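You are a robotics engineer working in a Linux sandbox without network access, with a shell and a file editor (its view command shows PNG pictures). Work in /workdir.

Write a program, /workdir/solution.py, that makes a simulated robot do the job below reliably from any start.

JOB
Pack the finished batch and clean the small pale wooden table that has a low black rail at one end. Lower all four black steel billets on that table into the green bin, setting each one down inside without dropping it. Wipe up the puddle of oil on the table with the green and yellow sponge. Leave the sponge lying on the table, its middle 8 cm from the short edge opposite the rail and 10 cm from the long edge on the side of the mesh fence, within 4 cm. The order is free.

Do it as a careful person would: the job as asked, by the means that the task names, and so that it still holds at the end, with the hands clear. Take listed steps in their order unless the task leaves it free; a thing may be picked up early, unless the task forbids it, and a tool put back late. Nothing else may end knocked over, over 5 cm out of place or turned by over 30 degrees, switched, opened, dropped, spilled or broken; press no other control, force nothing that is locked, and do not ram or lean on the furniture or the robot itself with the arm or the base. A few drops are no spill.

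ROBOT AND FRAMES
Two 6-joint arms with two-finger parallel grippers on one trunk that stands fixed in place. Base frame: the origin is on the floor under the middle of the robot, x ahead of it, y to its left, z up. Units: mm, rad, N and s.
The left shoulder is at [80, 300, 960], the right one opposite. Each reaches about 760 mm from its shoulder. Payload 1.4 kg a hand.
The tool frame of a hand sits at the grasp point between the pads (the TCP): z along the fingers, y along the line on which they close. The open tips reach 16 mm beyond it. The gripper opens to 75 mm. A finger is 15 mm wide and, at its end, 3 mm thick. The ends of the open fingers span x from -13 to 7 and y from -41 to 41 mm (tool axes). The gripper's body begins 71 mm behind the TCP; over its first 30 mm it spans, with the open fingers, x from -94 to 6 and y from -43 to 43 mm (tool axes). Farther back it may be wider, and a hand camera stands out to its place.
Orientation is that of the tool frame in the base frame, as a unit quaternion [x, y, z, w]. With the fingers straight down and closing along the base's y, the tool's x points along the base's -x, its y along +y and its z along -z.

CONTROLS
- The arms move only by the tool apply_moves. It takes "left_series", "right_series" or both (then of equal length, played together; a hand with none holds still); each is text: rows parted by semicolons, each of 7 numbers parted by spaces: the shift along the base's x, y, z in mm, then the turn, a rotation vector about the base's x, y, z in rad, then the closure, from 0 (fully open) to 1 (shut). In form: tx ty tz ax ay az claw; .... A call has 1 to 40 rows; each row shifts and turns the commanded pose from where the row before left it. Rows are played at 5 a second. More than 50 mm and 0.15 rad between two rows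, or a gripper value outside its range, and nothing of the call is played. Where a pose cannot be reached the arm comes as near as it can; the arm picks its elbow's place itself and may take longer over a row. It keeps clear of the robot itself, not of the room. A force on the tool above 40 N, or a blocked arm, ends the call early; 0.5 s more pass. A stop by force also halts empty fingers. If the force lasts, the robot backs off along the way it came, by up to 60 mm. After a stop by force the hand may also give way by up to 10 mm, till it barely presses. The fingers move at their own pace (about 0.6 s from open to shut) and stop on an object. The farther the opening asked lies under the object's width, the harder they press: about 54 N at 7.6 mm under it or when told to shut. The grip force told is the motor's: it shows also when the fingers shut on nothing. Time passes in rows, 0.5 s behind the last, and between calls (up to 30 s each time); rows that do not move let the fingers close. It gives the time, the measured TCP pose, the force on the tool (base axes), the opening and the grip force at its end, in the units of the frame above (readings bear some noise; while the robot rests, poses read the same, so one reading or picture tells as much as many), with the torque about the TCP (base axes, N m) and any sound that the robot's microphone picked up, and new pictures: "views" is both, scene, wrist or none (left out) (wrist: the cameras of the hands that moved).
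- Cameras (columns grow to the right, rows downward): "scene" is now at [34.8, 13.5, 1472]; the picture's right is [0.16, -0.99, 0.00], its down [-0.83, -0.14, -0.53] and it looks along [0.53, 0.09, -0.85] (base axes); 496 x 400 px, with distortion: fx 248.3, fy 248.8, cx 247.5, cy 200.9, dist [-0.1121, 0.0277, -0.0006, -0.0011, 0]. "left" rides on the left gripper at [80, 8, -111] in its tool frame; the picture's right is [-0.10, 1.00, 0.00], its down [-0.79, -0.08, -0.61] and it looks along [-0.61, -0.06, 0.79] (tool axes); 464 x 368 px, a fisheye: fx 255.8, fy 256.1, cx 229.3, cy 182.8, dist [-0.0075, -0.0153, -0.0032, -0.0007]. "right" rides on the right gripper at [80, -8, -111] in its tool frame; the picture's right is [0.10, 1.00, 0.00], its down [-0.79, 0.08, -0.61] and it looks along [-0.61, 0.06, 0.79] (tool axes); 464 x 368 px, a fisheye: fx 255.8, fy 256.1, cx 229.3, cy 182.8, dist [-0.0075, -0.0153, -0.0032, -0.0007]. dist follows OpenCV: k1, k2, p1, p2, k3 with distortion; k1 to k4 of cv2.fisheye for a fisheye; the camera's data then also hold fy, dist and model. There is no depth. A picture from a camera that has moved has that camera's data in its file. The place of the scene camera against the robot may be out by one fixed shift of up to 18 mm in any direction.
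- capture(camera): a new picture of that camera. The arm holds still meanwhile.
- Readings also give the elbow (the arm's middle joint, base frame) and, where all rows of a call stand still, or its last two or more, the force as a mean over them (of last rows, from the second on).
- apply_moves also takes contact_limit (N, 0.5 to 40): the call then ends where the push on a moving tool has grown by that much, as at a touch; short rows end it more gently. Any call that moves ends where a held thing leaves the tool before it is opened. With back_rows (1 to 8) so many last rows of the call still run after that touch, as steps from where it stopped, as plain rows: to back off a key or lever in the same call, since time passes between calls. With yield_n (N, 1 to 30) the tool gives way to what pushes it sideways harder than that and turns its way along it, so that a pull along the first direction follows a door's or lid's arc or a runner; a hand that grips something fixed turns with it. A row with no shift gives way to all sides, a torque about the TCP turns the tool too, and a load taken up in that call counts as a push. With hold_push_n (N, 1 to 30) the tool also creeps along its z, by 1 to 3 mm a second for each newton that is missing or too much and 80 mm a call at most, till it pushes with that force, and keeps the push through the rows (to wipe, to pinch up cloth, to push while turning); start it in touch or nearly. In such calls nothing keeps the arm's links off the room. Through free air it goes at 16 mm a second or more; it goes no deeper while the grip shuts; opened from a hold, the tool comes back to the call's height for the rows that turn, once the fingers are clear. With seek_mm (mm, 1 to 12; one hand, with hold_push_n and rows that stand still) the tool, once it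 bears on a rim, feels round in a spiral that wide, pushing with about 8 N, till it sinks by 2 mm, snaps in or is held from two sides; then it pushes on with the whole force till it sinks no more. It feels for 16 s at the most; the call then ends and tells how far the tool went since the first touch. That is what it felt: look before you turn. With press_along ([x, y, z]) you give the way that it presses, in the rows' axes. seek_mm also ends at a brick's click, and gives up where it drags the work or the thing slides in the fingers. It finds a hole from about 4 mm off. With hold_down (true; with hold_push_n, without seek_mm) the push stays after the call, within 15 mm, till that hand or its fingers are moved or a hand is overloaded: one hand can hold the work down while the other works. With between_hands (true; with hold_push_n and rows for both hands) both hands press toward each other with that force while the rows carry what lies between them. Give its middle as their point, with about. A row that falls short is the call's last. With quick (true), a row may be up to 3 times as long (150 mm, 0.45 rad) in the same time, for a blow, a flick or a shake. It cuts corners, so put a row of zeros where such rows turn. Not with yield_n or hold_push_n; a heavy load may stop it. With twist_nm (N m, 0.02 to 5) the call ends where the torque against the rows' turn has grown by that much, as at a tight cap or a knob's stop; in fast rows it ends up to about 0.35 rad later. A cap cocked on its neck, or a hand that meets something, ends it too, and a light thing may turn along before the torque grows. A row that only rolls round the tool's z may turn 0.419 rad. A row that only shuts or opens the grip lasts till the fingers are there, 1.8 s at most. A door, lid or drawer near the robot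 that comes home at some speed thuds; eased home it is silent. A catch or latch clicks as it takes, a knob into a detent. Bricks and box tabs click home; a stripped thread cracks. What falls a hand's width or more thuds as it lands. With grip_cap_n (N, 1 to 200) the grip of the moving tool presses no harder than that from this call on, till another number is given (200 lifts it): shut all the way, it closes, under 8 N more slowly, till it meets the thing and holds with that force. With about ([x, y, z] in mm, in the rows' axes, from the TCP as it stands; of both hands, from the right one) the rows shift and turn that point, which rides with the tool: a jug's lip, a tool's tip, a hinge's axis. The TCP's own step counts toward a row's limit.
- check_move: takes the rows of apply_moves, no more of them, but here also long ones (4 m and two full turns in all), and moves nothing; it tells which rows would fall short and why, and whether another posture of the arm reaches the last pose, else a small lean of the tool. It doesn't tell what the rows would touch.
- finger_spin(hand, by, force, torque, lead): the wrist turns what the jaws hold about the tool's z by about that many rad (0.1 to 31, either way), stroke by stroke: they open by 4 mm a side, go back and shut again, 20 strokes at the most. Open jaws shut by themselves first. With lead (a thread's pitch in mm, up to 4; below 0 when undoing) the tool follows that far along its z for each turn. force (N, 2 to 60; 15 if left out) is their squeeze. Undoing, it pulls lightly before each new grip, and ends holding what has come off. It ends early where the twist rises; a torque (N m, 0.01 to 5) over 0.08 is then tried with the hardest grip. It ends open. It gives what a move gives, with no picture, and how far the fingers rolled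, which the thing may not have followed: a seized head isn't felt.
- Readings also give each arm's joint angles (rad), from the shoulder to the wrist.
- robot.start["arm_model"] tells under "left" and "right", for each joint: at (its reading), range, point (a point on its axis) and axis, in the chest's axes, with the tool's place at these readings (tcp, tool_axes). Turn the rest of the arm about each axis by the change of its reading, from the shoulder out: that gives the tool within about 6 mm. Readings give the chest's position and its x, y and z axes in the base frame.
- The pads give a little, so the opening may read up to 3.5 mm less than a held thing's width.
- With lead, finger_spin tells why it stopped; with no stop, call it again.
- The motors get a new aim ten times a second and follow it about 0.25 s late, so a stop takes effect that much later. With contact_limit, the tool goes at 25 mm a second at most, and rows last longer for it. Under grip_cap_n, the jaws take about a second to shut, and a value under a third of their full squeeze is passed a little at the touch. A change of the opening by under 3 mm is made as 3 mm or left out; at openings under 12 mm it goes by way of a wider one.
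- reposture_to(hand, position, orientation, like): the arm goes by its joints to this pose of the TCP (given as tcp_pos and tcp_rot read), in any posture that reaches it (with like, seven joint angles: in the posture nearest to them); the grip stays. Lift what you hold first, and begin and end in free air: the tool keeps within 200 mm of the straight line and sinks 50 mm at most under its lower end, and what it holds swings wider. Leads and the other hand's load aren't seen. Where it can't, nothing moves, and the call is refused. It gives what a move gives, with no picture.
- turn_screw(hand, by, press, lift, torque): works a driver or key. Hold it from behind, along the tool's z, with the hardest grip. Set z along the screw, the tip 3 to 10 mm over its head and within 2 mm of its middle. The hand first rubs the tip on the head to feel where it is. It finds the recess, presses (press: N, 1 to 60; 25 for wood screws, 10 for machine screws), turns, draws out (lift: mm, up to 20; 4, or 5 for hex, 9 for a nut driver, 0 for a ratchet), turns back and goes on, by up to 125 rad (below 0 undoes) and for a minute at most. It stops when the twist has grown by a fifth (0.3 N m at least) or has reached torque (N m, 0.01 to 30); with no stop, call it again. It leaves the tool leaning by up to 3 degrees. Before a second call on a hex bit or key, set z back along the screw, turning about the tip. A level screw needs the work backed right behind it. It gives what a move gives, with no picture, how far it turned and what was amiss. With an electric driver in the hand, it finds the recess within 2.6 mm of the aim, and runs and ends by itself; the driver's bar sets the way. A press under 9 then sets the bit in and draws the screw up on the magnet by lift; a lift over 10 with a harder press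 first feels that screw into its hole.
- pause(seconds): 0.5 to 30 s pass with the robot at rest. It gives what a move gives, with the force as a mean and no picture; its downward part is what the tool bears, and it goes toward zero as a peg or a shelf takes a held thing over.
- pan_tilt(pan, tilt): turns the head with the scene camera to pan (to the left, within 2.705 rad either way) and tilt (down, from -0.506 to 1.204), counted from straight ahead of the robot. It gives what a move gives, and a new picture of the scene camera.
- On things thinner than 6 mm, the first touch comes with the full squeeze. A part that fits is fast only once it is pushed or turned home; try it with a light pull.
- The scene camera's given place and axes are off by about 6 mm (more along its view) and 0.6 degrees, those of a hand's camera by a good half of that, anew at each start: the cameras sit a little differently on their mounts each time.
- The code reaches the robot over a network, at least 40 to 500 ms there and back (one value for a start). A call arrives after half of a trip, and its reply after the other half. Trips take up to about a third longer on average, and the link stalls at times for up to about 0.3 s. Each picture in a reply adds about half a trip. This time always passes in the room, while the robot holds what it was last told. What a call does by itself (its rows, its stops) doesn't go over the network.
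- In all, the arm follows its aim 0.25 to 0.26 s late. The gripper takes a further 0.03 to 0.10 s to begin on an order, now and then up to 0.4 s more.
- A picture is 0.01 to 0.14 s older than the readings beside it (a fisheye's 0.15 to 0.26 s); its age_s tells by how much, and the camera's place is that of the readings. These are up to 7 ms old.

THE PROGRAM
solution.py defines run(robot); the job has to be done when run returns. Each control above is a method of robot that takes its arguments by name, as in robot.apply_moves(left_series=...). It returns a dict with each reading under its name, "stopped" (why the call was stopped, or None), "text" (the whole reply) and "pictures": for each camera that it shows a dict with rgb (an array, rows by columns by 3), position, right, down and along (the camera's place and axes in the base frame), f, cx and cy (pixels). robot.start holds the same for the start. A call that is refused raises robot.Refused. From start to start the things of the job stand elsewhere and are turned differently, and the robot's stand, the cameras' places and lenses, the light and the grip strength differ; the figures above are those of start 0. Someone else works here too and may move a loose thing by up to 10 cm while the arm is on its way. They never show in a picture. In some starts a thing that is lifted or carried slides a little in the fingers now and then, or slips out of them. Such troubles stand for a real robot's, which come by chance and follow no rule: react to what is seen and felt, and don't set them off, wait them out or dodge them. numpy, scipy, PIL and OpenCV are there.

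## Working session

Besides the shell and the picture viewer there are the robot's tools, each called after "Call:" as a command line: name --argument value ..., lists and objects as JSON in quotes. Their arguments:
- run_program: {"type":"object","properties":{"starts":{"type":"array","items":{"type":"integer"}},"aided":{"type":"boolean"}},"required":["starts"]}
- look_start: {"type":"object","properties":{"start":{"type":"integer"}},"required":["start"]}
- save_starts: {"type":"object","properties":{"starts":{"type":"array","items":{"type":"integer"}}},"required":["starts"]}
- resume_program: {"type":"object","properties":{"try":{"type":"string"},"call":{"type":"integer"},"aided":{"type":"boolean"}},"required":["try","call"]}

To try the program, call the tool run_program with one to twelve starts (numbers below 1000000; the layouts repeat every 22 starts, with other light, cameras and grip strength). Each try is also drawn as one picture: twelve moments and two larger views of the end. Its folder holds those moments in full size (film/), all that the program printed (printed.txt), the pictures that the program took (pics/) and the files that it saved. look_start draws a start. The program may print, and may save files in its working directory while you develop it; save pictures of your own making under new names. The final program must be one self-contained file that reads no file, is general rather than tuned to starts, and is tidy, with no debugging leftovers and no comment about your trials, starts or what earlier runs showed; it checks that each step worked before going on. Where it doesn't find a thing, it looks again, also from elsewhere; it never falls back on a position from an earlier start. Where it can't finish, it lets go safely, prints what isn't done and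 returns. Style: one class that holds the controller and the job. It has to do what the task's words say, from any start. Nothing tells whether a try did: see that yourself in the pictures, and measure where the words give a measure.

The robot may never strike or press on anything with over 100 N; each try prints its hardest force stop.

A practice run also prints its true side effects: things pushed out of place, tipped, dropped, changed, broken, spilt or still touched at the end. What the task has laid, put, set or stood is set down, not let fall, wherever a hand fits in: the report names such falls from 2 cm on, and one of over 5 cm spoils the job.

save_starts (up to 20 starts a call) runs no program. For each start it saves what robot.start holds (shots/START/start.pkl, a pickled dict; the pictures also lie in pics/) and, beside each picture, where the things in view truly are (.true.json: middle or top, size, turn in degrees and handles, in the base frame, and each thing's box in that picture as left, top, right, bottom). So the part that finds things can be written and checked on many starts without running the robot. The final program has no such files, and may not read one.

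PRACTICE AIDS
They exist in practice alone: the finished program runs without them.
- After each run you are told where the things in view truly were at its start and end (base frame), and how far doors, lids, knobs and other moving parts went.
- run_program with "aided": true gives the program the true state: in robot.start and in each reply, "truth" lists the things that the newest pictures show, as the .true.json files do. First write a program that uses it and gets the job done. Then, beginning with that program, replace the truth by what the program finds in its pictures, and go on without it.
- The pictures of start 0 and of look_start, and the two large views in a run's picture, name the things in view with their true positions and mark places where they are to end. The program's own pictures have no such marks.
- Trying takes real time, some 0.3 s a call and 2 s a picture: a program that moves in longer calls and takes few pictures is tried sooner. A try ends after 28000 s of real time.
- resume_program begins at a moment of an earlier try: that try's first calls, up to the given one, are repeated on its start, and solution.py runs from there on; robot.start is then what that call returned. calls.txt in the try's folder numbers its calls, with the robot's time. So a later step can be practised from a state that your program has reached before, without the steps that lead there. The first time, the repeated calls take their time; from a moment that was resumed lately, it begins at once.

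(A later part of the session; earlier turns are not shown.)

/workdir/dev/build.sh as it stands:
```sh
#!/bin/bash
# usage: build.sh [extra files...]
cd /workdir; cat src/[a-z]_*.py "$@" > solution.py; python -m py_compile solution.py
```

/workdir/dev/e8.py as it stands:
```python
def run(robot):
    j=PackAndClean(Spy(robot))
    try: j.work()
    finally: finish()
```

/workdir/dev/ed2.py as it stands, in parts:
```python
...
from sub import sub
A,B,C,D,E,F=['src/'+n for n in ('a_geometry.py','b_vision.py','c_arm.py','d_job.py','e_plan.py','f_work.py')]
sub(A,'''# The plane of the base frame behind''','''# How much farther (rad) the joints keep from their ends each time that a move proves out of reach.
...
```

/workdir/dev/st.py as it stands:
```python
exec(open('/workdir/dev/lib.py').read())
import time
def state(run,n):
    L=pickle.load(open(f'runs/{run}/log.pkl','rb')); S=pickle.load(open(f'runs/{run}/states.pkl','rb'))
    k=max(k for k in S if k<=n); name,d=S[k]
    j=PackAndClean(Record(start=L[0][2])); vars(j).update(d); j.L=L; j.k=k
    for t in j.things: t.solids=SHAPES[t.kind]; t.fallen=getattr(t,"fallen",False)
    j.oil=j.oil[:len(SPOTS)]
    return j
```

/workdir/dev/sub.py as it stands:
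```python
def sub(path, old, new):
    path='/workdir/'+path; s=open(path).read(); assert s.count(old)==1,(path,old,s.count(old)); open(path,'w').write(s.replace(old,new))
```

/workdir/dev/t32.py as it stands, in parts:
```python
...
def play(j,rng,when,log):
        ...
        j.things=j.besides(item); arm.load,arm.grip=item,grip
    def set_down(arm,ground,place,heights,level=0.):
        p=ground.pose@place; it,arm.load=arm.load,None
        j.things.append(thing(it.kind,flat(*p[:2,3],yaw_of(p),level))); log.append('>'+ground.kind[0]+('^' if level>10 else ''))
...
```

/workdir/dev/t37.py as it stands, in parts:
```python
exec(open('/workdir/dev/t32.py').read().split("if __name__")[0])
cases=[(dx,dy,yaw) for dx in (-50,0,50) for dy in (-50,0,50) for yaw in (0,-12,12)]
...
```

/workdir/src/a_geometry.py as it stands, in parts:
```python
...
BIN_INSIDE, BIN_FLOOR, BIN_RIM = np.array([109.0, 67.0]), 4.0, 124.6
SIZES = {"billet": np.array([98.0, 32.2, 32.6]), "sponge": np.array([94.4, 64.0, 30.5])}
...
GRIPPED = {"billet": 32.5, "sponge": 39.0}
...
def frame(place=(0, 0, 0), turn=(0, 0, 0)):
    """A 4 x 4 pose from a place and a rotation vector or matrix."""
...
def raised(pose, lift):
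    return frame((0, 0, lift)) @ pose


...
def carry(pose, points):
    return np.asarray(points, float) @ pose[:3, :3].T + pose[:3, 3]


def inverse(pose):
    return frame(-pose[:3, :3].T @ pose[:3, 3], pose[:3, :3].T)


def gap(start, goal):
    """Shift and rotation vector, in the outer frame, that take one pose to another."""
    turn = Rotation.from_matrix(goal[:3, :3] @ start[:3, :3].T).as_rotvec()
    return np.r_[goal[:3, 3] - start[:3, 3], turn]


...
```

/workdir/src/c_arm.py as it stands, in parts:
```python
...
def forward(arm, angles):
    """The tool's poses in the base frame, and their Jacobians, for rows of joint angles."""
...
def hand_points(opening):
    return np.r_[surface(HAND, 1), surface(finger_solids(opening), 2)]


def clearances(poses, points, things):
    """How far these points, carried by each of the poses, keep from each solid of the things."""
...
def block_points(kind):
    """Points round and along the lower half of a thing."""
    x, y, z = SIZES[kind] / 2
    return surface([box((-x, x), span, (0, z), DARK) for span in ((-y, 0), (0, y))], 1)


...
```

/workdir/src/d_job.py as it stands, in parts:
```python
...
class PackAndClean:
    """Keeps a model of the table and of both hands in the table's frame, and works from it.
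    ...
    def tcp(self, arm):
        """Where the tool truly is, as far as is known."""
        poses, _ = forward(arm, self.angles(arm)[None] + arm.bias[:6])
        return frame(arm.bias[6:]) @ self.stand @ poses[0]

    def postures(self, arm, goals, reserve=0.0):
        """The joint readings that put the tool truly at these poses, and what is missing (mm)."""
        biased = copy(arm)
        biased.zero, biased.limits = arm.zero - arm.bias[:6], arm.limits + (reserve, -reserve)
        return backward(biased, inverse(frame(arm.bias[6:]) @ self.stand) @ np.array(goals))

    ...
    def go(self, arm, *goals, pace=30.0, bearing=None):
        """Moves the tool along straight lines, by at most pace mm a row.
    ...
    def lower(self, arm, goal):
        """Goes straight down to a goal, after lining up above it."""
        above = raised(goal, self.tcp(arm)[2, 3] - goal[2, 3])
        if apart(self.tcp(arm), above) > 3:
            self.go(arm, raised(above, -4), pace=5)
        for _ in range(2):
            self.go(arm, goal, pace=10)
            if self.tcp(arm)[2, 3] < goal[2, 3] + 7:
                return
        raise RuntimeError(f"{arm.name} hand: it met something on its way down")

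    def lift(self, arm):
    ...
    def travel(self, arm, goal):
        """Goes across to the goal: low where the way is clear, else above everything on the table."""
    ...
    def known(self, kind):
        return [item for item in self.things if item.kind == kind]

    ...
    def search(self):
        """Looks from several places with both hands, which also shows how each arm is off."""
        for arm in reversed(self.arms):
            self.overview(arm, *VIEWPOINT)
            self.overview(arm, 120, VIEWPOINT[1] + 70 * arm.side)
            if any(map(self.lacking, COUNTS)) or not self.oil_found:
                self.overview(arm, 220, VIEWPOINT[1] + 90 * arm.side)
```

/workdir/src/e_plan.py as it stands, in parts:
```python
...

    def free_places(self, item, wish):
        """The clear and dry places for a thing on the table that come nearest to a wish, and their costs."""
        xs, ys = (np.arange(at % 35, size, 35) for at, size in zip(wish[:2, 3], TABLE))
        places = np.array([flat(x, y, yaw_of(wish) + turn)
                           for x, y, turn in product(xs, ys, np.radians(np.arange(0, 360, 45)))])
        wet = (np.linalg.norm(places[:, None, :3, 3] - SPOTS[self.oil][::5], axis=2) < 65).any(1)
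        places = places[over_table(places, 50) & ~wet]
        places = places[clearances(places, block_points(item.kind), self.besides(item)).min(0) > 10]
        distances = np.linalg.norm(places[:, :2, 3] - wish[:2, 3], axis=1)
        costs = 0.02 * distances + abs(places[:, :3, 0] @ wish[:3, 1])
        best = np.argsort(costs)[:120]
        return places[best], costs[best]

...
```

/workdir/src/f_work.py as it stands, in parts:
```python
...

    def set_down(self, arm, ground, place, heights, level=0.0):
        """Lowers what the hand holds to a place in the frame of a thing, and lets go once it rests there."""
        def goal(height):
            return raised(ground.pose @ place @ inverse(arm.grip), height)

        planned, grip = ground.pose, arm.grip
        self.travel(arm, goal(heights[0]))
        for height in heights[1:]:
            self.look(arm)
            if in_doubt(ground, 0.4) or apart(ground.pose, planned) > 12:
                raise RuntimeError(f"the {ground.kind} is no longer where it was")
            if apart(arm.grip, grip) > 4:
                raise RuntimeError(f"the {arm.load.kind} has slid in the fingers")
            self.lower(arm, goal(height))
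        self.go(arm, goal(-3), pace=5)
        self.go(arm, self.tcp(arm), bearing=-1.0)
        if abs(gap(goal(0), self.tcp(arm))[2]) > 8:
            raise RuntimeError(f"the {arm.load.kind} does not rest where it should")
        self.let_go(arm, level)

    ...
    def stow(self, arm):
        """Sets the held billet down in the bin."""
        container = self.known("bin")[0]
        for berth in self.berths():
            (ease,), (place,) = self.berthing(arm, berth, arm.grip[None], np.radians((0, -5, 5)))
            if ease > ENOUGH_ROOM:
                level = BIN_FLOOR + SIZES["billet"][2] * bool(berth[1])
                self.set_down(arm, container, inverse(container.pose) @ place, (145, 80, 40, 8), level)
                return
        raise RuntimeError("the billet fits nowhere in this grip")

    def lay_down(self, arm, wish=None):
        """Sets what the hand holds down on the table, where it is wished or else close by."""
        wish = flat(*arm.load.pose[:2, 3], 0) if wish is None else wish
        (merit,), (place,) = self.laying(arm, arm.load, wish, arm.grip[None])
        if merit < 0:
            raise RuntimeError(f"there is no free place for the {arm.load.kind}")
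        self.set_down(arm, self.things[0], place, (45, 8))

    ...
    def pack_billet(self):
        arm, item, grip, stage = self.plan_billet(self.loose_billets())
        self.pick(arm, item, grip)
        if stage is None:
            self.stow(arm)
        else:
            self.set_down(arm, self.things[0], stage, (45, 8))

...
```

```bash
cd /workdir && for s in 113 120 153; do echo == $s; grep -B1 -A2 '?? check' runs/029_start$s/notes.txt | cut -c1-190 | head -24; grep '^PLAN\|LETGO' runs/029_start$s/notes.txt | cut -c1-170; done
```

```text
== 113
      load [249.7 288.8 148.7] [13.5 -5.3 -0.5] pad [ 2.2  0.  17.9] true-model [-3.2  0.6 -1.5] tilt 14
   ?? check 213 left hand would fall short: row 5 (row 5: joint 4 at its end (1 is at the shoulder); short by 9.0 mm and 0.017 rad; no clear posture reaches the last pose from here; it d
215 go l [233.8 291.8 168.6] [ 3.6 16.  -0. ] off [-4.2  2.8 -9.9] [-0.2 -0.2 -0.6] F [ -3.1   1.5 -11.7] op 33.0 el 0.74 t 328.6
217 go l [233.8 291.8 110.4] [ 3.6 16.  -0. ] off [-11.6   9.5  26.8] [ 1.5  2.4 -0.2] F [ 5.  -2.   3.1] op 33.0 el 0.81 t 331.6
PLAN left [ 77.3 144.5] [12.   0.   0.3] stage (array([ 77.3, 144.5]), 45) 2.4s
LETGO inbin [-211.3 -120.8   22. ] [11.8  0.6 45. ] tip 65.3 fbase 15.7 body 16.5 motor 38.0 wrist 72.4 stalk 92.5 cam 100.0 | bin [288.6 266.4] -0.7
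PLAN left [ 78.1 146.3] [28.   0.  45.2] stage None 1.7s
LETGO inbin [49.4 19.2 25.4] [28.2 15.8 -0.7] tip 25.2 fbase 15.1 body 13.6 motor 24.9 wrist 30.5 stalk 36.3 cam 12.2 | bin [288.8 266. ] -1.2
PLAN right [ 72.1 221.3] [12.  0. -0.] stage (array([ 72.1, 221.3]), 134) 4.0s
LETGO inbin [-215.2  -45.6   24. ] [ 12.1   0.3 134.4] tip 79.0 fbase 56.8 body 50.0 motor 63.6 wrist 64.4 stalk 25.7 cam 20.6 | bin [286.1 264.8] -0.6
PLAN left [ 70.  221.2] [ 20.    0.  -46.1] stage None 1.6s
LETGO inbin [ 48.7 -28.6  26. ] [ 19.7 -15.9   0. ] tip 15.8 fbase 11.9 body 14.8 motor 31.2 wrist 41.3 stalk 49.0 cam 22.4 | bin [288.1 265.4] -0.4
PLAN left [ 63.7 329.3] [ 4.   0.  -0.7] stage None 1.3s
LETGO inbin [-50.5  23.   29.6] [ 4.4 15.6  0.2] tip 21.8 fbase 22.1 body 21.7 motor 29.4 wrist 55.8 stalk 9.5 cam 8.5 | bin [286.9 265.2] -0.2
PLAN left [75.2 68.4] [ 4.   0.  -0.3] stage None 1.1s
LETGO inbin [-52.  -28.5  28.8] [  3.6 -12.   -0.2] tip 16.9 fbase 12.3 body 11.9 motor 34.5 wrist 60.5 stalk 12.3 cam 9.9 | bin [286.6 265.7] -0.1
LETGO inbin [-207.6 -171.7   22.2] [40.   0.3 89.6] tip 86.6 fbase 62.5 body 63.2 motor 100.0 wrist 100.0 stalk 100.0 cam 100.0 | bin [287.5 267.7] 0.2
== 120
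PLAN left [ 77.2 145.1] [16.  -0.   0.2] stage (array([ 77.2, 145.1]), -45) 2.4s
LETGO inbin [-210.6 -124.    20.1] [ 15.5  -0.4 -45.2] tip 65.4 fbase 43.7 body 42.2 motor 49.6 wrist 69.8 stalk 97.4 cam 100.0 | bin [287.8 266.6] -0.0
PLAN left [ 80.  141.8] [ 24.    0.  -45.1] stage None 1.7s
LETGO inbin [ 45.7 -22.3  26.1] [ 23.3 -15.9   0.1] tip 22.2 fbase 17.6 body 14.6 motor 27.3 wrist 37.5 stalk 40.2 cam 14.6 | bin [287.6 265.1] -0.3
PLAN left [ 71.8 221.4] [4.  0.  0.2] stage (array([ 71.8, 221.4]), -135) 3.7s
LETGO inbin [-217.6  -48.1   23.9] [   4.2   -0.5 -134.3] tip 82.3 fbase 64.6 body 61.6 motor 80.8 wrist 68.1 stalk 36.0 cam 11.9 | bin [286.5 263.8] -1.1
PLAN left [ 71.6 220. ] [24.   0.  44.4] stage None 1.4s
PLAN left [ 53.9 166.8] [   8.     0.  -135.8] stage (array([ 53.9, 166.8]), -91) 3.9s
LETGO inbin [-232.4 -100.3   24. ] [  8.   -0.2 -89.8] tip 95.2 fbase 75.2 body 74.2 motor 86.2 wrist 71.5 stalk 100.0 cam 95.5 | bin [287.6 265.5] -0.5
PLAN left [ 56.3 168. ] [ 24.    0.  -90.5] stage None 1.4s
LETGO inbin [48.5 26.2 24.6] [23.7 12.4 -0.3] tip 18.8 fbase 13.0 body 12.6 motor 36.6 wrist 40.3 stalk 42.2 cam 16.7 | bin [286.5 264.1] -0.8
PLAN left [ 64.4 326.6] [ 8.   0.  -0.2] stage None 1.2s
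LETGO inbin [-52.   24.7  28. ] [ 7.9 15.9 -0.1] tip 19.9 fbase 20.4 body 19.9 motor 30.0 wrist 52.4 stalk 5.0 cam 16.8 | bin [286.9 264.3] -0.4
PLAN left [74.9 68.8] [ 4.   0.  -0.5] stage None 1.0s
LETGO inbin [-53.7 -25.   29.4] [  3.9 -15.8   0. ] tip 19.8 fbase 20.5 body 20.0 motor 30.9 wrist 55.5 stalk 10.1 cam 10.8 | bin [286.1 265. ] -0.2
LETGO inbin [-208.1 -172.3   21.8] [40.6 -0.1 89.6] tip 87.2 fbase 64.1 body 64.9 motor 100.0 wrist 100.0 stalk 100.0 cam 100.0 | bin [287.3 267.9] 0.0
== 153
PLAN left [ 72.6 221. ] [44.  -0.  -0.1] stage None 1.6s
LETGO inbin [ 52.1 -23.9  26.7] [ 38.8 -15.3  -0.2] tip 20.9 fbase 15.9 body 15.5 motor 29.7 wrist 17.1 stalk 26.9 cam 6.6 | bin [286.7 265. ] -0.4
PLAN left [ 77.6 144.7] [44.  -0.   0.4] stage None 1.5s
LETGO inbin [48.6 26.7 22.4] [44.  12.5  0. ] tip 18.5 fbase 9.2 body 8.8 motor 32.3 wrist 21.0 stalk 19.0 cam 0.9 | bin [287.5 264.7] 0.1
PLAN left [ 61.9 328. ] [16.   0.  -0.1] stage None 1.2s
LETGO inbin [-54.6 -25.2  26.3] [ 15.8 -11.8   0.4] tip 20.0 fbase 14.4 body 13.9 motor 30.7 wrist 51.3 stalk 2.3 cam 33.6 | bin [286.7 264.9] -0.3
PLAN right [74.6 69.2] [24.   0.  -0.3] stage None 0.9s
LETGO inbin [-53.5  26.1  26.8] [23.8 12.1  0.2] tip 19.0 fbase 13.1 body 8.2 motor 17.1 wrist 42.9 stalk -0.1 cam 45.2 | bin [287.6 265.4] -0.3
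LETGO inbin [-204.3 -178.4   23.4] [44.9  0.1 89.8] tip 93.0 fbase 78.2 body 78.9 motor 100.0 wrist 100.0 stalk 100.0 cam 100.0 | bin [286.3 270.3] -0.6
```

```bash
cd /workdir && awk '$1>=196 && $1<=236 && $1 ~ /^[0-9]+$/ {p=1} $1 ~ /^[0-9]+$/ && $1>236 {p=0} p' runs/029_start113/notes.txt | cut -c1-200; echo; for s in 113 120 153; do grep ' go ' runs/029_start$s/notes.txt | python -c "
import sys,re
for l in sys.stdin:
    m=re.search(r'off \[([^\]]*)\]',l); v=[float(x) for x in m.group(1).split()]
    if max(map(abs,v))>11: print('$s',l[:170].rstrip())"; done
```

```text
196 go l [ 65.1 328.4  61.3] [ 4.   0.  -0.4] off [-2.   1.3  0.3] [ 0.2  0.3 -0.2] F [ 0.2 -0.3  1.4] op 54.1 el 2.21 t 304.5
198 look l [ 62.4 329.6  62.3] [ 3.9  0.3 -0.6] d [-0.7 -0.1  0.8] [ 0.  -0.2 -0. ] sd [0.7 0.5 0.8] tab99/97 bin13/86 spo31/99 bil68/99 bil23/96 0.1s
200 go l [ 64.3 328.4  26.3] [ 4.   0.  -0.3] off [ 0.1  0.4 -0.8] [ 0.1  0.1 -0. ] F [-0.6 -0.4  2.1] op 54.1 el 2.23 t 309.0
202 look l [ 63.3 329.1  24.9] [ 3.8  0.1 -0.5] d [-1.5  0.5 -1.1] [ 0.1  0.2 -0.2] sd [0.6 0.5 0.8] tab83/99 spo31/98 bil59/96 bil14/99 0.1s
205 go l [ 62.3 330.   69.2] [ 3.6  0.1 -0.5] off [ 4.6 -3.2  1. ] [-0.5 -0.9  0.1] F [  0.4  -0.5 -10.5] op 33.0 el 2.19 t 315.8
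207 look l [ 67.9 326.   69.3] [ 4.6 -0.4 -0.3] d [ 0.2 -0.4 -1.2] [0.  0.  0.1] sd [0.8 0.7 1.1] tab85/93 bin12/99 spo36/98 bil24/99 bil24/99 0.1s
      load [ 68.5 325.8  44.6] [-0.4 -1.  -0.3] pad [ 2.2  0.  17.9] true-model [-1.2  0.7  0.1] tilt 1
>> stow
SET bin [-53.   33.    6.6] [16.  0.  0.]
209 go l [234.3 292.2 175.4] [ 3.6 16.   0.1] off [13.4 -6.6 -2.6] [-2.2 -4.1 -0.3] F [-14.8   9.1 -11.4] op 33.0 el 0.68 t 322.4
212 look l [247.3 283.  172.6] [ 9.  13.4  0.8] d [-2.4 -1.5 -2.5] [ 0.  -0.6 -0.4] sd [1.  1.1 0.3] tab30/94 bin179/87 spo62/98 bil40/92 bil29/99 0.2s
      load [249.7 288.8 148.7] [13.5 -5.3 -0.5] pad [ 2.2  0.  17.9] true-model [-3.2  0.6 -1.5] tilt 14
   ?? check 213 left hand would fall short: row 5 (row 5: joint 4 at its end (1 is at the shoulder); short by 9.0 mm and 0.017 rad; no clear posture reaches the last pose from here; it d
215 go l [233.8 291.8 168.6] [ 3.6 16.  -0. ] off [-4.2  2.8 -9.9] [-0.2 -0.2 -0.6] F [ -3.1   1.5 -11.7] op 33.0 el 0.74 t 328.6
217 go l [233.8 291.8 110.4] [ 3.6 16.  -0. ] off [-11.6   9.5  26.8] [ 1.5  2.4 -0.2] F [ 5.  -2.   3.1] op 33.0 el 0.81 t 331.6
219 go l [233.8 291.8 110.4] [ 3.6 16.  -0. ] off [ -5.5  -0.8 -23.6] [0.8 1.8 0.3] F [ 1.8 -0.3 -7. ] op 33.0 el 0.85 t 334.1
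221 look l [230.2 291.9  87.3] [ 1.5 16.7  0. ] d [1.9 0.9 0.5] [-0.1  0.2  0.4] sd [0.8 0.6 0.2] tab24/99 bin189/86 spo5/99 bil15/52 bil9/99 0.2s
      load [229.5 299.   63.6] [16.7  2.   0.6] pad [ 2.2  0.  17.9] true-model [-3.1  0.3 -0.2] tilt 18
223 go l [233.6 291.4  83.3] [ 3.6 16.  -0.2] off [ -0.9  -0.4 -13.3] [0.4 0.6 0.2] F [ 9.4 -4.9 -9.1] op 33.0 el 0.93 t 338.4
225 go l [233.6 291.4  70.4] [ 3.6 16.  -0.2] off [ 2.2  0.6 -0.4] [-0.1 -0.2  0.2] F [ 8.7 -5.2 -8.9] op 33.0 el 0.95 t 340.9
227 look l [234.7 289.9  68.7] [ 3.6 15.8 -0.2] d [-1.  -2.1 -1.4] [-0.1  0.2 -0.3] sd [0.8 0.6 0.2] tab21/99 bin179/85 bil13/48 bil2/99 0.8s
      load [235.  296.6  44.9] [15.8 -0.1 -0.2] pad [ 2.2  0.  17.9] true-model [-2.9  0.4  0.4] tilt 16
229 go l [233.8 291.6  38.4] [ 3.6 16.  -0.2] off [-1.   0.6  0.9] [-0.2 -0.1  0.1] F [-6.2  2.2 -6. ] op 33.0 el 1.01 t 345.7
231 go l [233.8 291.6  27.4] [ 3.6 16.  -0.2] off [ 2.2 -2.9  4.6] [-0.4 -0.8 -0.2] F [-5.4  3.1 -4.7] op 33.0 el 1.00 t 348.2
233 go l [236.  288.7  32. ] [ 4.4 15.6 -0.2] off [ 0.5 -0.4 -2.4] [-0.  -0.   0.1] F [-2.3  1.   3. ] op 33.0 el 1.00 t 350.7
LETGO inbin [-50.5  23.   29.6] [ 4.4 15.6  0.2] tip 21.8 fbase 22.1 body 21.7 motor 29.4 wrist 55.8 stalk 9.5 cam 8.5 | bin [286.9 265.2] -0.2
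236 go l [232.7 290.7  70.9] [ 3.3 16.1 -0.5] off [-3.2  2.8 -3.2] [0.7 1.2 0.1] F [-0.2 -0.6 -3. ] op 44.9 el 0.94 t 355.6

113 171 go l [338.  236.1 111.3] [ 20.1 -16.   -0.6] off [ -1.9   0.7 -15. ] [0.3 0.8 0.2] F [ 7.4 -2.5 -8.1] op 33.0 el 0.93 t 267.3
113 209 go l [234.3 292.2 175.4] [ 3.6 16.   0.1] off [13.4 -6.6 -2.6] [-2.2 -4.1 -0.3] F [-14.8   9.1 -11.4] op 33.0 el 0.68 t 322.4
113 217 go l [233.8 291.8 110.4] [ 3.6 16.  -0. ] off [-11.6   9.5  26.8] [ 1.5  2.4 -0.2] F [ 5.  -2.   3.1] op 33.0 el 0.81 t 331.6
113 219 go l [233.8 291.8 110.4] [ 3.6 16.  -0. ] off [ -5.5  -0.8 -23.6] [0.8 1.8 0.3] F [ 1.8 -0.3 -7. ] op 33.0 el 0.85 t 334.1
113 223 go l [233.6 291.4  83.3] [ 3.6 16.  -0.2] off [ -0.9  -0.4 -13.3] [0.4 0.6 0.2] F [ 9.4 -4.9 -9.1] op 33.0 el 0.93 t 338.4
120  96 go l [331.6 241.6  68.7] [ 23.4 -16.   -0.6] off [ -4.6   1.6 -11.8] [ 0.5  1.5 -0.1] F [ 0.1  0.9 -2.2] op 44.8 el 1.20 t 118.0
120 210 go l [337.8 290.9 109.6] [24.2 12.  -0.4] off [ -5.3   2.6 -15. ] [1.  1.7 0.3] F [ 7.  -3.9 -7.2] op 32.9 el 0.83 t 287.9
153 203 go r [234.3 293.3  73.6] [24.  12.2  0.1] off [ -2.   -2.5 -12.4] [-0.6  0.9 -0.1] F [ 0.2  0.9 -2.3] op 44.9 el 0.79 t 248.3
```

```bash
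cd /workdir && cat > dev/t42.py <<'EOF'
exec(open('/workdir/dev/st.py').read())
import re
def ang(T): return np.degrees(Rotation.from_matrix(T[:3,:3]@np.diag([-1.,1,-1])).as_euler('yxz'))*(-1,1,1)
j=state('029_start113',212); a=j.arms[0]
np.set_printoptions(precision=3,suppress=True,linewidth=170)
print('bias',a.bias)
for n in (207,209,215,217,219): print(n,np.array(j.L[n][2].get('left_joint angles',[0]*7))[a.joints])
def pose(x,y,z,p,l): return frame((x,y,z),Rotation.from_euler('yxz',np.radians([-p,l,0])).as_matrix()@np.diag([-1.,1,-1]))
for dx,dy in ((0,0),(13,-7)):
  for z in (175,168,150,110):
    for res in (0,.06):
        g=pose(234+dx,292+dy,z,3.6,16); q,m=j.postures(a,[g],res)
        T=frame(a.bias[6:])@j.stand@forward(a,q+a.bias[:6])[0][0]
        print(dx,z,res,q[0],'miss %.1f'%m[0],gap(g,T)[:3].round(1),ang(T).round(1))
# all entries into the bin in earlier logs
import glob
E=[]
for d in sorted(glob.glob('runs/0[12]*_start*/notes.txt')):
    if d[5:8]<'019': continue
    L=open(d).read().split('\n'); on=False
    for l in L:
        if l.startswith('SET bin'): on=True; k=0
        elif on and ' go ' in l:
            g=[float(x) for x in re.search(r'go . \[([^\]]*)\]',l).group(1).split()]; v=[float(x) for x in re.search(r'off \[([^\]]*)\]',l).group(1).split()]
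            if 95<g[2]<120: E.append((d[5:17],g,v)); on=False
print(len(E),'entries; stopped high:',[(e[0],e[1],e[2]) for e in E if e[2][2]>7])
V=np.array([e[2] for e in E]); print(np.percentile(V,[2,10,50,90,98],axis=0))
EOF
python dev/t42.py
```

```text
bias [-0.01  -0.007  0.015  0.096 -0.03  -0.045 19.806 -6.375 18.395]
207 [0 0 0 0 0 0]
209 [0.522 0.995 0.681 1.361 1.876 0.553]
215 [0.517 0.995 0.742 1.384 1.869 0.546]
217 [0.513 1.014 0.806 1.356 1.873 0.55 ]
219 [0.522 1.091 0.855 1.22  1.864 0.567]
0 175 0 [0.524 1.021 0.639 1.456 1.875 0.557] miss 0.8 [-0.3  0.2 -0.2] [ 3.8 15.9  0. ]
0 175 0.06 [0.524 0.974 0.727 1.396 1.875 0.553] miss 3.9 [-1.2  0.9 -1. ] [ 4.8 15.3  0. ]
0 168 0 [0.524 1.026 0.658 1.437 1.875 0.558] miss 0.0 [ 0.  0. -0.] [ 3.6 16.   0. ]
0 168 0.06 [0.524 0.994 0.718 1.396 1.875 0.556] miss 2.1 [-0.7  0.5 -0.5] [ 4.2 15.6  0. ]
0 150 0 [0.524 1.014 0.751 1.355 1.875 0.558] miss 0.0 [-0.  0.  0.] [ 3.6 16.   0. ]
0 150 0.06 [0.524 1.014 0.751 1.355 1.875 0.558] miss 0.0 [-0.  0.  0.] [ 3.6 16.   0. ]
0 110 0 [0.524 1.024 0.891 1.205 1.875 0.558] miss 0.0 [-0. -0. -0.] [ 3.6 16.   0. ]
0 110 0.06 [0.524 1.024 0.891 1.205 1.875 0.558] miss 0.0 [-0. -0. -0.] [ 3.6 16.   0. ]
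13 175 0 [0.523 1.067 0.55  1.456 1.874 0.545] miss 7.2 [-0.5  0.9 -2.2] [ 5.8 14.7 -0.1]
13 175 0.06 [0.521 1.037 0.61  1.396 1.871 0.532] miss 12.3 [ 3.5 -0.5 -4.1] [ 7.1 13.8 -0.4]
13 168 0 [0.523 1.079 0.554 1.456 1.875 0.551] miss 5.2 [-1.8  1.3 -1.2] [ 5.1 15.2  0. ]
13 168 0.06 [0.522 1.052 0.61  1.396 1.872 0.537] miss 10.0 [ 2.7 -0.3 -3.4] [ 6.4 14.2 -0.3]
13 150 0 [0.525 1.118 0.55  1.456 1.878 0.564] miss 4.3 [-3.8  1.7  0.9] [ 3.6 16.2  0.2]
13 150 0.06 [0.523 1.083 0.619 1.396 1.875 0.553] miss 3.7 [-1.2  0.9 -0.8] [ 4.7 15.4  0. ]
13 110 0 [0.523 1.128 0.691 1.301 1.875 0.558] miss 0.0 [ 0. -0. -0.] [ 3.6 16.   0. ]
13 110 0.06 [0.523 1.128 0.691 1.301 1.875 0.558] miss 0.0 [ 0. -0. -0.] [ 3.6 16.   0. ]
129 entries; stopped high: [('024_start34/', [240.6, 215.6, 111.5], [1.2, -0.5, 7.1]), ('029_start113', [233.8, 291.8, 110.4], [-11.6, 9.5, 26.8])]
[[-2.888 -2.644 -8.676]
 [-1.74  -1.6   -3.   ]
 [-0.3   -0.1    0.6  ]
 [ 1.3    1.4    3.62 ]
 [ 1.832  1.844  5.764]]
```

```bash
cd /workdir && cat > dev/ed3.py <<'EOF'
import sys; sys.path.insert(0,'/workdir/dev')
from sub import sub
A,B,C,D,E,F=['src/'+n for n in ('a_geometry.py','b_vision.py','c_arm.py','d_job.py','e_plan.py','f_work.py')]
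sub(D,'''        """Goes straight down to a goal, after lining up above it."""''',
 '''        """Goes straight down to a goal, after lining up above it; backs off if it is held up."""''')
sub(D,'''            if self.tcp(arm)[2, 3] < goal[2, 3] + 7:
                return
        raise RuntimeError(f"{arm.name} hand: it met something on its way down")
''','''            short = self.tcp(arm)[2, 3] - goal[2, 3]
            if short < 7:
                return
            if short > 18:
                break
        self.go(arm, raised(self.tcp(arm), short + 10), pace=10)
        raise RuntimeError(f"{arm.name} hand: it met something on its way down")
''')
sub(E,'''    def free_places(self, item, wish):''','''    def entry(self, arm, place):
        """A berth, moved as far toward the bin's middle as leaves hand and billet most room at the rim."""
        def room(pose):
            return clearances([raised(pose, lift) for lift in range(70, 130, 10)], points, [container]).min()

        container = self.known("bin")[0]
        points = np.r_[carry(inverse(arm.grip), hand_points(GRIPPED["billet"])), block_points("billet")]
        inward = (container.pose - place)[:3, 3] * (1, 1, 0)
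        return max((frame(share * inward) @ place for share in (0, 0.08, 0.16, 0.24)), key=room)

    def free_places(self, item, wish):''')
sub(F,'''    def set_down(self, arm, ground, place, heights, level=0.0):
        """Lowers what the hand holds to a place in the frame of a thing, and lets go once it rests there."""
        def goal(height):
            return raised(ground.pose @ place @ inverse(arm.grip), height)

        planned, grip = ground.pose, arm.grip
        self.travel(arm, goal(heights[0]))
        for height in heights[1:]:
''','''    def set_down(self, arm, ground, place, approach=(), level=0.0):
        """Lowers what the hand holds to a place in or on a thing, and lets go once it rests there."""
        def goal(pose):
            return ground.pose @ inverse(planned) @ pose @ inverse(arm.grip)

        planned, grip = ground.pose, arm.grip
        first, *stations = *approach, raised(place, 45), raised(place, 8)
        self.travel(arm, goal(first))
        for station in stations:
''')
sub(F,'''            self.lower(arm, goal(height))
        self.go(arm, goal(-3), pace=5)
        self.go(arm, self.tcp(arm), bearing=-1.0)
        if abs(gap(goal(0), self.tcp(arm))[2]) > 8:''','''            self.lower(arm, goal(station))
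        self.go(arm, goal(raised(place, -3)), pace=5)
        self.go(arm, self.tcp(arm), bearing=-1.0)
        if abs(gap(goal(place), self.tcp(arm))[2]) > 8:''')
sub(F,'''                level = BIN_FLOOR + SIZES["billet"][2] * bool(berth[1])
                self.set_down(arm, container, inverse(container.pose) @ place, (145, 80, 40, 8), level)
''','''                entry, level = self.entry(arm, place), BIN_FLOOR + SIZES["billet"][2] * bool(berth[1])
                self.set_down(arm, container, place, (raised(entry, 145), raised(entry, 80)), level)
''')
sub(F,'self.set_down(arm, self.things[0], place, (45, 8))','self.set_down(arm, self.things[0], place)')
sub(F,'self.set_down(arm, self.things[0], stage, (45, 8))','self.set_down(arm, self.things[0], stage)')
sub('dev/t32.py','''def set_down(arm,ground,place,heights,level=0.):
        p=ground.pose@place;''','''def set_down(arm,ground,place,ap=(),level=0.):
        if ap: log.append('e%.0f'%np.linalg.norm(ap[0][:2,3]-place[:2,3]))
        p=place;''')
EOF
python dev/ed3.py && dev/build.sh dev/hooks.py dev/e8.py && awk 'length>110 {print FILENAME":"FNR": "length}' src/*.py
cat runs/02[1349]_start*/notes.txt | grep ' go ' | python -c "
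import sys,re
for l in sys.stdin:
    v=[float(x) for x in re.search(r'off \[([^\]]*)\]',l).group(1).split()]
    if 12<v[2]<60: print(l[:150].rstrip())" | head -20
(timeout 560 python dev/t32.py 20 32 & timeout 560 python dev/t32.py 32 44 & timeout 560 python dev/t32.py 44 56; wait) | cut -c1-170 | awk '/FAIL/ || NR<8 || /lean/ {print} END {print NR}'
```

```text
 49 go l [ 75.2 144.4 123.6] [44.   0.   0.3] off [ 0.  -2.3 13.6] [-0.9 -0.8 -0.2] F [0.1 0.4 1.3] op 53.8 el 1.53 t 92.8
 66 go l [340.1 292.4 173.7] [32.1 16.   0. ] off [15.7 -0.1 31.4] [-0.8 -5.9  1.1] F [-0.4 -0.2 -1.3] op 0.0 el 0.67 t 140.8
 30 go l [ 77.3 145.1  71.2] [16.  -0.1  0.1] off [ 11.9 -14.9  17. ] [-3.4 -2.7  0.2] F [ 0.3 -1.4 -0.7] op 0.0 el 1.56 t 55.1
 96 go l [341.  240.2 174.5] [ 24. -16.  -0.] off [ 18.9 -10.3  44.1] [-4.2 -6.6 -0.1] F [-2.2  1.2 -0.7] op 0.0 el 0.58 t 190.3
 66 go l [336.  243.1 175.9] [ 23.8 -16.   -0. ] off [-218.3 -105.8   23.1] [ 10.6 -11.  -39.4] F [ 2.5 -1.9  0.2] op 0.0 el 1.58 t 139.6
130 go l [342.8 291.5 175.2] [28.3 16.  -0.6] off [-72.6 -29.1  23.8] [ -7.   -3.4 -14.3] F [ 2.9 -2.5 -0.2] op 0.0 el 1.43 t 266.5
164 go l [341.8 239.5 175.1] [ 24.  -16.   -0.1] off [-81.  -21.3  25.6] [ 1.9 -2.7 17.1] F [ 0.6 -0.8 -1.5] op 0.0 el 1.34 t 311.2
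486 go l [240.7 215.6  39.5] [  3.9 -16.    6.5] off [ 1.1 -0.3 17.4] [-0.4 -0.1  0. ] F [ 3.6 -0.3  2. ] op 33.0 el 1.20 t 815.4
487 go l [240.7 215.6  39.5] [  3.9 -16.    6.5] off [ 0.6 -1.  15.9] [-1.6  0.3  0. ] F [-1.1  3.   6.7] op 33.0 el 1.21 t 817.3
503 go l [240.9 215.5  39.5] [  3.9 -16.    6.5] off [ 0.5  0.5 17. ] [-0.3  0.3 -0.3] F [-0.2  0.5  1. ] op 33.0 el 1.19 t 845.4
504 go l [240.9 215.5  39.5] [  3.9 -16.    6.5] off [-0.5 -1.2 15.2] [-1.1  0.3 -0.3] F [1.8 1.7 7.6] op 33.0 el 1.20 t 847.3
518 go l [240.7 215.4  39.5] [  3.9 -16.    6.6] off [-0.9 -0.1 17.2] [-0.7  0.   0.1] F [-2.3  2.2  1.1] op 33.0 el 1.22 t 870.0
519 go l [240.7 215.4  39.5] [  3.9 -16.    6.6] off [ 1.1 -1.8 16.3] [-1.3  0.2 -0.4] F [-8.7  6.4  6.2] op 33.0 el 1.20 t 871.9
562 go l [240.7 214.6  38.8] [  3.8 -16.    6.5] off [ 0.6 -0.9 17.4] [-0.4 -0.2  0.2] F [-0.4  0.8  0.6] op 33.0 el 1.20 t 946.6
563 go l [240.7 214.6  38.8] [  3.8 -16.    6.5] off [ 0.1 -1.  15. ] [-0.8  0.1 -0.2] F [-4.7  3.8  6.2] op 33.0 el 1.20 t 948.5
577 go l [240.9 214.6  38.8] [  3.8 -16.    6.5] off [ 1.2 -0.3 16.8] [-0.6  0.2  0.2] F [-0.4  0.5  0.9] op 33.0 el 1.19 t 972.0
578 go l [240.9 214.6  38.8] [  3.8 -16.    6.5] off [ 0.4 -2.1 15.4] [-1.   0.1 -0.2] F [-2.7  3.1  6. ] op 33.0 el 1.19 t 974.0
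591 go l [240.6 214.7  38.8] [  3.8 -16.    6.6] off [ 0.1 -0.7 17.4] [-0.8 -0.  -0.1] F [0.3 0.4 0. ] op 33.0 el 1.20 t 996.3
592 go l [240.6 214.7  38.8] [  3.8 -16.    6.6] off [-1.1 -1.8 15.8] [-0.8  0.2 -0.2] F [-9.8  6.3  6.3] op 33.0 el 1.20 t 998.1
634 go l [240.7 214.2  39.2] [  4.  -16.    6.5] off [ 0.2 -0.4 16.2] [-0.3  0.1  0.1] F [-0.9  1.5  1.4] op 33.0 el 1.20 t 1069.1
20 ok r16(15/54) >t l32(15/54) e5 >b l24(8/54) e15 >b l8(15/54) e15 >b l8(12/54) e15 >b 15s
32 ok r16(15/54) >t l32(15/54) e5 >b l24(8/54) e15 >b l8(15/54) e15 >b l8(12/54) e15 >b 16s
44 ok r16(15/54) >t l32(15/54) e5 >b l24(8/54) e15 >b l8(15/54) e15 >b MOVED billet [104. 182.] -9 gap 19 l36(15/54) >t l4(15/54) e15 >b 24s
33 ok r16(15/54) >t l32(15/54) e5 >b l24(8/54) e15 >b l8(15/54) e15 >b l8(12/54) e15 >b 17s
21 ok r16(15/54) >t MOVED billet [122. 132.] 139 gap 14 l32(15/47) e5 >b l24(8/54) e15 >b l8(15/54) e15 >b l8(12/54) e15 >b 19s
45 ok r16(15/54) >t l32(15/54) e5 >b l24(8/54) e15 >b l8(15/54) e15 >b l8(12/54) e15 >b 15s
46 ok r16(15/54) >t l32(15/54) e5 >b l24(8/54) e15 >b MOVED billet [ 58. 286.] 7 gap 29 l8(15/54) e15 >b l8(12/54) e15 >b 18s
38 ok r16(15/54) >t MOVED billet [170. 168.] 144 gap 4 l20(14/54) >t l32(15/54) e5 >b r12(15/54) >t l28(15/54) e15 >b l8(15/54) e15 >b lean-22 l16(2/41) >t l4(9/54) e15 >
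36
```

```bash
cd /workdir && cat > dev/e13.py <<'EOF'

_sd=PackAndClean.set_down; FORCED=[0]
def set_down(self,arm,ground,place,approach=(),level=0.0):
    if (approach or FORCED[0]) and FORCED[0]<5:
        FORCED[0]+=1
        if approach: self.travel(arm,approach[0]@inverse(arm.grip))
        raise RuntimeError('forced by the test')
    return _sd(self,arm,ground,place,approach,level)
PackAndClean.set_down=set_down
EOF
dev/build.sh dev/hooks.py dev/e8.py dev/e13.py
```

```text
(no output)
```

Call:
run_program --starts '[113,120]' --aided true

```text
start 113: the program ran to its end; ended at 608 s after 387 calls; force stops 0; side effects: none; picture: runs/030_start113/film.png
truly, at the start (base frame, mm): ground steel billet middle [319.0, -117.0, 736.0], turned 90.0 degrees; pass bin middle [530.0, 80.0, 782.0], turned 90.0 degrees; ground steel billet middle [321.0, -41.0, 736.0], turned 90.0 degrees; ground steel billet middle [316.0, 36.0, 736.0], turned 90.0 degrees; ground steel billet middle [306.0, 143.0, 736.0], turned 90.0 degrees; sponge middle [460.0, -110.0, 736.0]; billet table top [455.0, -12.0, 720.0], turned 90.0 degrees; short T-handle hex key middle [631.0, -458.0, 902.0], turned 125.0 degrees; bent T-handle hex key middle [687.0, -460.0, 872.0], turned 110.0 degrees; crumpled white rag middle [608.0, -525.0, 1040.0], its own corners [[645.0, -573.0, 1012.0], [654.0, -511.0, 1016.0], [584.0, -498.0, 1012.0], [573.0, -541.0, 1018.0]], 43% lying open; long T-handle hex key middle [759.0, -453.0, 827.0], turned 102.0 degrees
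truly, at the end (base frame, mm): ground steel billet middle [480.0, 46.0, 740.0], turned 90.0 degrees; pass bin middle [530.0, 80.0, 782.0], turned 90.0 degrees; ground steel billet middle [580.0, 111.0, 740.0], turned 90.0 degrees; ground steel billet middle [583.0, 49.0, 740.0], turned -89.0 degrees; ground steel billet middle [477.0, 113.0, 740.0], turned 90.0 degrees; sponge middle [322.0, -83.0, 736.0]; billet table top [455.0, -12.0, 720.0], turned 90.0 degrees; short T-handle hex key middle [631.0, -458.0, 902.0], turned 125.0 degrees; crumpled white rag middle [608.0, -525.0, 1040.0], its own corners [[645.0, -573.0, 1012.0], [654.0, -511.0, 1016.0], [584.0, -498.0, 1012.0], [573.0, -541.0, 1018.0]], 43% lying open; spare clamp jaw middle [581.0, -472.0, 1141.0], turned 88.0 degrees; bent T-handle hex key middle [687.0, -460.0, 872.0], turned 110.0 degrees; spare clamp jaw middle [611.0, -515.0, 1156.0], turned 98.0 degrees; spare clamp jaw middle [592.0, -560.0, 1152.0], turned 125.0 degrees; long T-handle hex key middle [759.0, -453.0, 827.0], turned 102.0 degrees
Setback: forced by the test.
Setback: forced by the test.
Setback: forced by the test.
Setback: forced by the test.
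Setback: forced by the test.

start 120: the program ran to its end; ended at 729 s after 531 calls; force stops 0; side effects: none; picture: runs/030_start120/film.png
truly, at the start (base frame, mm): ground steel billet middle [319.0, -117.0, 736.0], turned 90.0 degrees; pass bin middle [530.0, 80.0, 782.0], turned 90.0 degrees; ground steel billet middle [321.0, -41.0, 736.0], turned 90.0 degrees; ground steel billet middle [316.0, 36.0, 736.0], turned 90.0 degrees; ground steel billet middle [306.0, 143.0, 736.0], turned 90.0 degrees; sponge middle [460.0, -110.0, 736.0]; billet table top [455.0, -12.0, 720.0], turned 90.0 degrees; short T-handle hex key middle [631.0, -458.0, 902.0], turned 125.0 degrees; bent T-handle hex key middle [687.0, -460.0, 872.0], turned 110.0 degrees; crumpled white rag middle [608.0, -525.0, 1040.0], its own corners [[645.0, -573.0, 1012.0], [654.0, -511.0, 1016.0], [584.0, -498.0, 1012.0], [573.0, -541.0, 1018.0]], 43% lying open; spare clamp jaw middle [581.0, -472.0, 1141.0], turned 88.0 degrees; long T-handle hex key middle [759.0, -453.0, 827.0], turned 102.0 degrees; spare clamp jaw middle [611.0, -515.0, 1156.0], turned 98.0 degrees; spare clamp jaw middle [592.0, -560.0, 1152.0], turned 125.0 degrees
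truly, at the end (base frame, mm): ground steel billet middle [319.0, -117.0, 736.0], turned 90.0 degrees; pass bin middle [545.0, 84.0, 782.0], turned 86.0 degrees; ground steel billet middle [385.0, -30.0, 736.0], turned -90.0 degrees; ground steel billet middle [316.0, 36.0, 736.0], turned 90.0 degrees; ground steel billet middle [306.0, 143.0, 736.0], turned 90.0 degrees; sponge middle [431.0, -121.0, 736.0]; billet table top [455.0, -12.0, 720.0], turned 90.0 degrees; short T-handle hex key middle [631.0, -458.0, 902.0], turned 125.0 degrees; crumpled white rag middle [608.0, -525.0, 1040.0], its own corners [[645.0, -573.0, 1012.0], [654.0, -511.0, 1016.0], [584.0, -498.0, 1012.0], [573.0, -541.0, 1018.0]], 43% lying open; spare clamp jaw middle [581.0, -472.0, 1141.0], turned 88.0 degrees; bent T-handle hex key middle [687.0, -460.0, 872.0], turned 110.0 degrees; spare clamp jaw middle [611.0, -515.0, 1156.0], turned 98.0 degrees; spare clamp jaw middle [592.0, -560.0, 1152.0], turned 125.0 degrees
Setback: the billet is no longer where it was.
Setback: the billet is no longer where it was.
Setback: the billet is no longer where it was.
Setback: forced by the test.
Setback: forced by the test.
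Setback: forced by the test.
Setback: forced by the test.
Setback: forced by the test.
Setback: the billet has slid in the fingers.
Setback: the billet does not rest where it should.
Setback: the billet does not rest where it should.
Not done: 4 of the billets still lie outside the bin.
Not done: the sponge is not in its place.
```

```bash
cd /workdir && grep -n '^PLAN\|^>>\|!!\|^SET\|??\|truth\|SURVEY' runs/030_start120/notes.txt | cut -c1-175 | head -75
```

```text
1:>> find_the_table
4:>> search
14:>> pack_billet
15:PLAN right [ 77.3 145.1] [16.   0.   0.2] stage (array([ 77.3, 145.1]), 135) 2.6s
16:>> pick
29:SET table [ 77.3 145.1   0. ] [  0.    0.  134.9]
39:  truth let(75,68,16|0,0) bin(286,265,62|0,0) let(78,143,16|-225,0) let(72,221,16|0,0) let(62,328,16|0,0) nge(216,75,16|None,None) 
41:>> pack_billet
42:PLAN left [ 77.4 144.8] [ 28.    0.  -45.1] stage None 1.8s
43:>> pick
52:  !! pick raised: RuntimeError('the billet is no longer where it was')
53:  !! pack_billet raised: RuntimeError('the billet is no longer where it was')
54:>> recover
56:SURVEY 81 oil 477 tab69/99 bin97/86 spo27/96 bil18/99 bil18/99 bil11/99 bil18/94 
57:  truth let(75,68,16|0,0) bin(286,265,62|0,0) let(107,134,16|-225,0) let(72,221,16|0,0) let(62,328,16|0,0) nge(216,75,16|None,None) 
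59:>> pack_billet
60:PLAN left [108.8 134.3] [ 28.    0.  -43.3] stage None 1.7s
61:>> pick
70:  !! pick raised: RuntimeError('the billet is no longer where it was')
71:  !! pack_billet raised: RuntimeError('the billet is no longer where it was')
72:>> recover
74:SURVEY 101 oil 474 tab69/99 bin97/87 spo27/99 bil18/99 bil18/99 bil11/99 bil18/96 
75:  truth let(75,68,16|0,0) bin(286,265,62|0,0) let(107,134,16|-225,0) let(72,221,16|0,0) let(62,328,16|0,0) nge(216,75,16|None,None) 
77:>> pack_billet
78:PLAN left [110.5 133.2] [ 28.    0.  -43.3] stage None 1.7s
79:>> pick
84:  !! pick raised: RuntimeError('the billet is no longer where it was')
85:  !! pack_billet raised: RuntimeError('the billet is no longer where it was')
86:>> recover
88:SURVEY 113 oil 480 tab69/99 bin97/88 spo27/97 bil18/99 bil18/99 bil11/99 bil18/81 
89:  truth let(75,68,16|0,0) bin(286,265,62|0,0) let(107,134,16|-225,0) let(72,221,16|0,0) let(62,328,16|0,0) nge(216,75,16|None,None) 
91:>> pack_billet
92:PLAN left [102.5 139.4] [ 28.    0.  -44.7] stage None 1.7s
93:>> pick
105:>> stow
107:  !! stow raised: RuntimeError('forced by the test')
108:  !! pack_billet raised: RuntimeError('forced by the test')
109:>> recover
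110:>> stow
112:  !! stow raised: RuntimeError('forced by the test')
113:>> stow
115:  !! stow raised: RuntimeError('forced by the test')
116:>> lay_down
117:  !! lay_down raised: RuntimeError('forced by the test')
118:>> lay_down
119:  !! lay_down raised: RuntimeError('forced by the test')
120:>> let_down
129:  truth let(75,68,16|0,0) bin(286,265,62|0,0) let(113,140,16|-181,0) let(72,221,16|0,0) let(62,328,16|0,0) nge(216,75,16|None,None) 
132:SURVEY 159 oil 481 tab69/99 bin97/87 spo27/95 bil18/99 bil18/99 bil11/99 bil18/70 
133:  truth let(75,68,16|0,0) bin(286,265,62|0,0) let(113,140,16|-181,0) let(72,221,16|0,0) let(62,328,16|0,0) nge(216,75,16|None,None) 
135:>> pack_billet
136:PLAN left [101.2 140.4] [28.   0.  -0.7] stage None 2.1s
137:>> pick
149:>> stow
150:SET bin [337.6 237.2   6.6] [-16.   0.   0.]
154:  !! set_down raised: RuntimeError('the billet has slid in the fingers')
155:  !! stow raised: RuntimeError('the billet has slid in the fingers')
156:  !! pack_billet raised: RuntimeError('the billet has slid in the fingers')
157:>> recover
158:>> stow
159:SET bin [339.9 298.7  10.6] [16.1  4.8  0.7]
174:  !! set_down raised: RuntimeError('the billet does not rest where it should')
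175:  !! stow raised: RuntimeError('the billet does not rest where it should')
179:>> stow
180:SET bin [341.  297.9  10.6] [16.1  4.8  0.7]
194:  !! set_down raised: RuntimeError('the billet does not rest where it should')
195:  !! stow raised: RuntimeError('the billet does not rest where it should')
199:>> lay_down
200:SET table [126.1 156.4   0. ] [0. 0. 0.]
211:  truth let(75,68,16|0,0) bin(301,269,62|-4,0) let(141,155,16|-180,0) let(72,221,16|0,0) let(62,328,16|0,0) nge(216,75,16|None,None) 
214:SURVEY 255 oil 471 tab68/96 bin89/95 spo27/74 bil18/99 bil18/93 bil11/93 bil17/81 
215:  truth let(75,68,16|0,0) bin(301,269,62|-4,0) let(141,155,16|-180,0) let(72,221,16|0,0) let(62,328,16|0,0) nge(216,75,16|None,None) 
217:>> use_sponge
218:>> pick
231:>> rub
```

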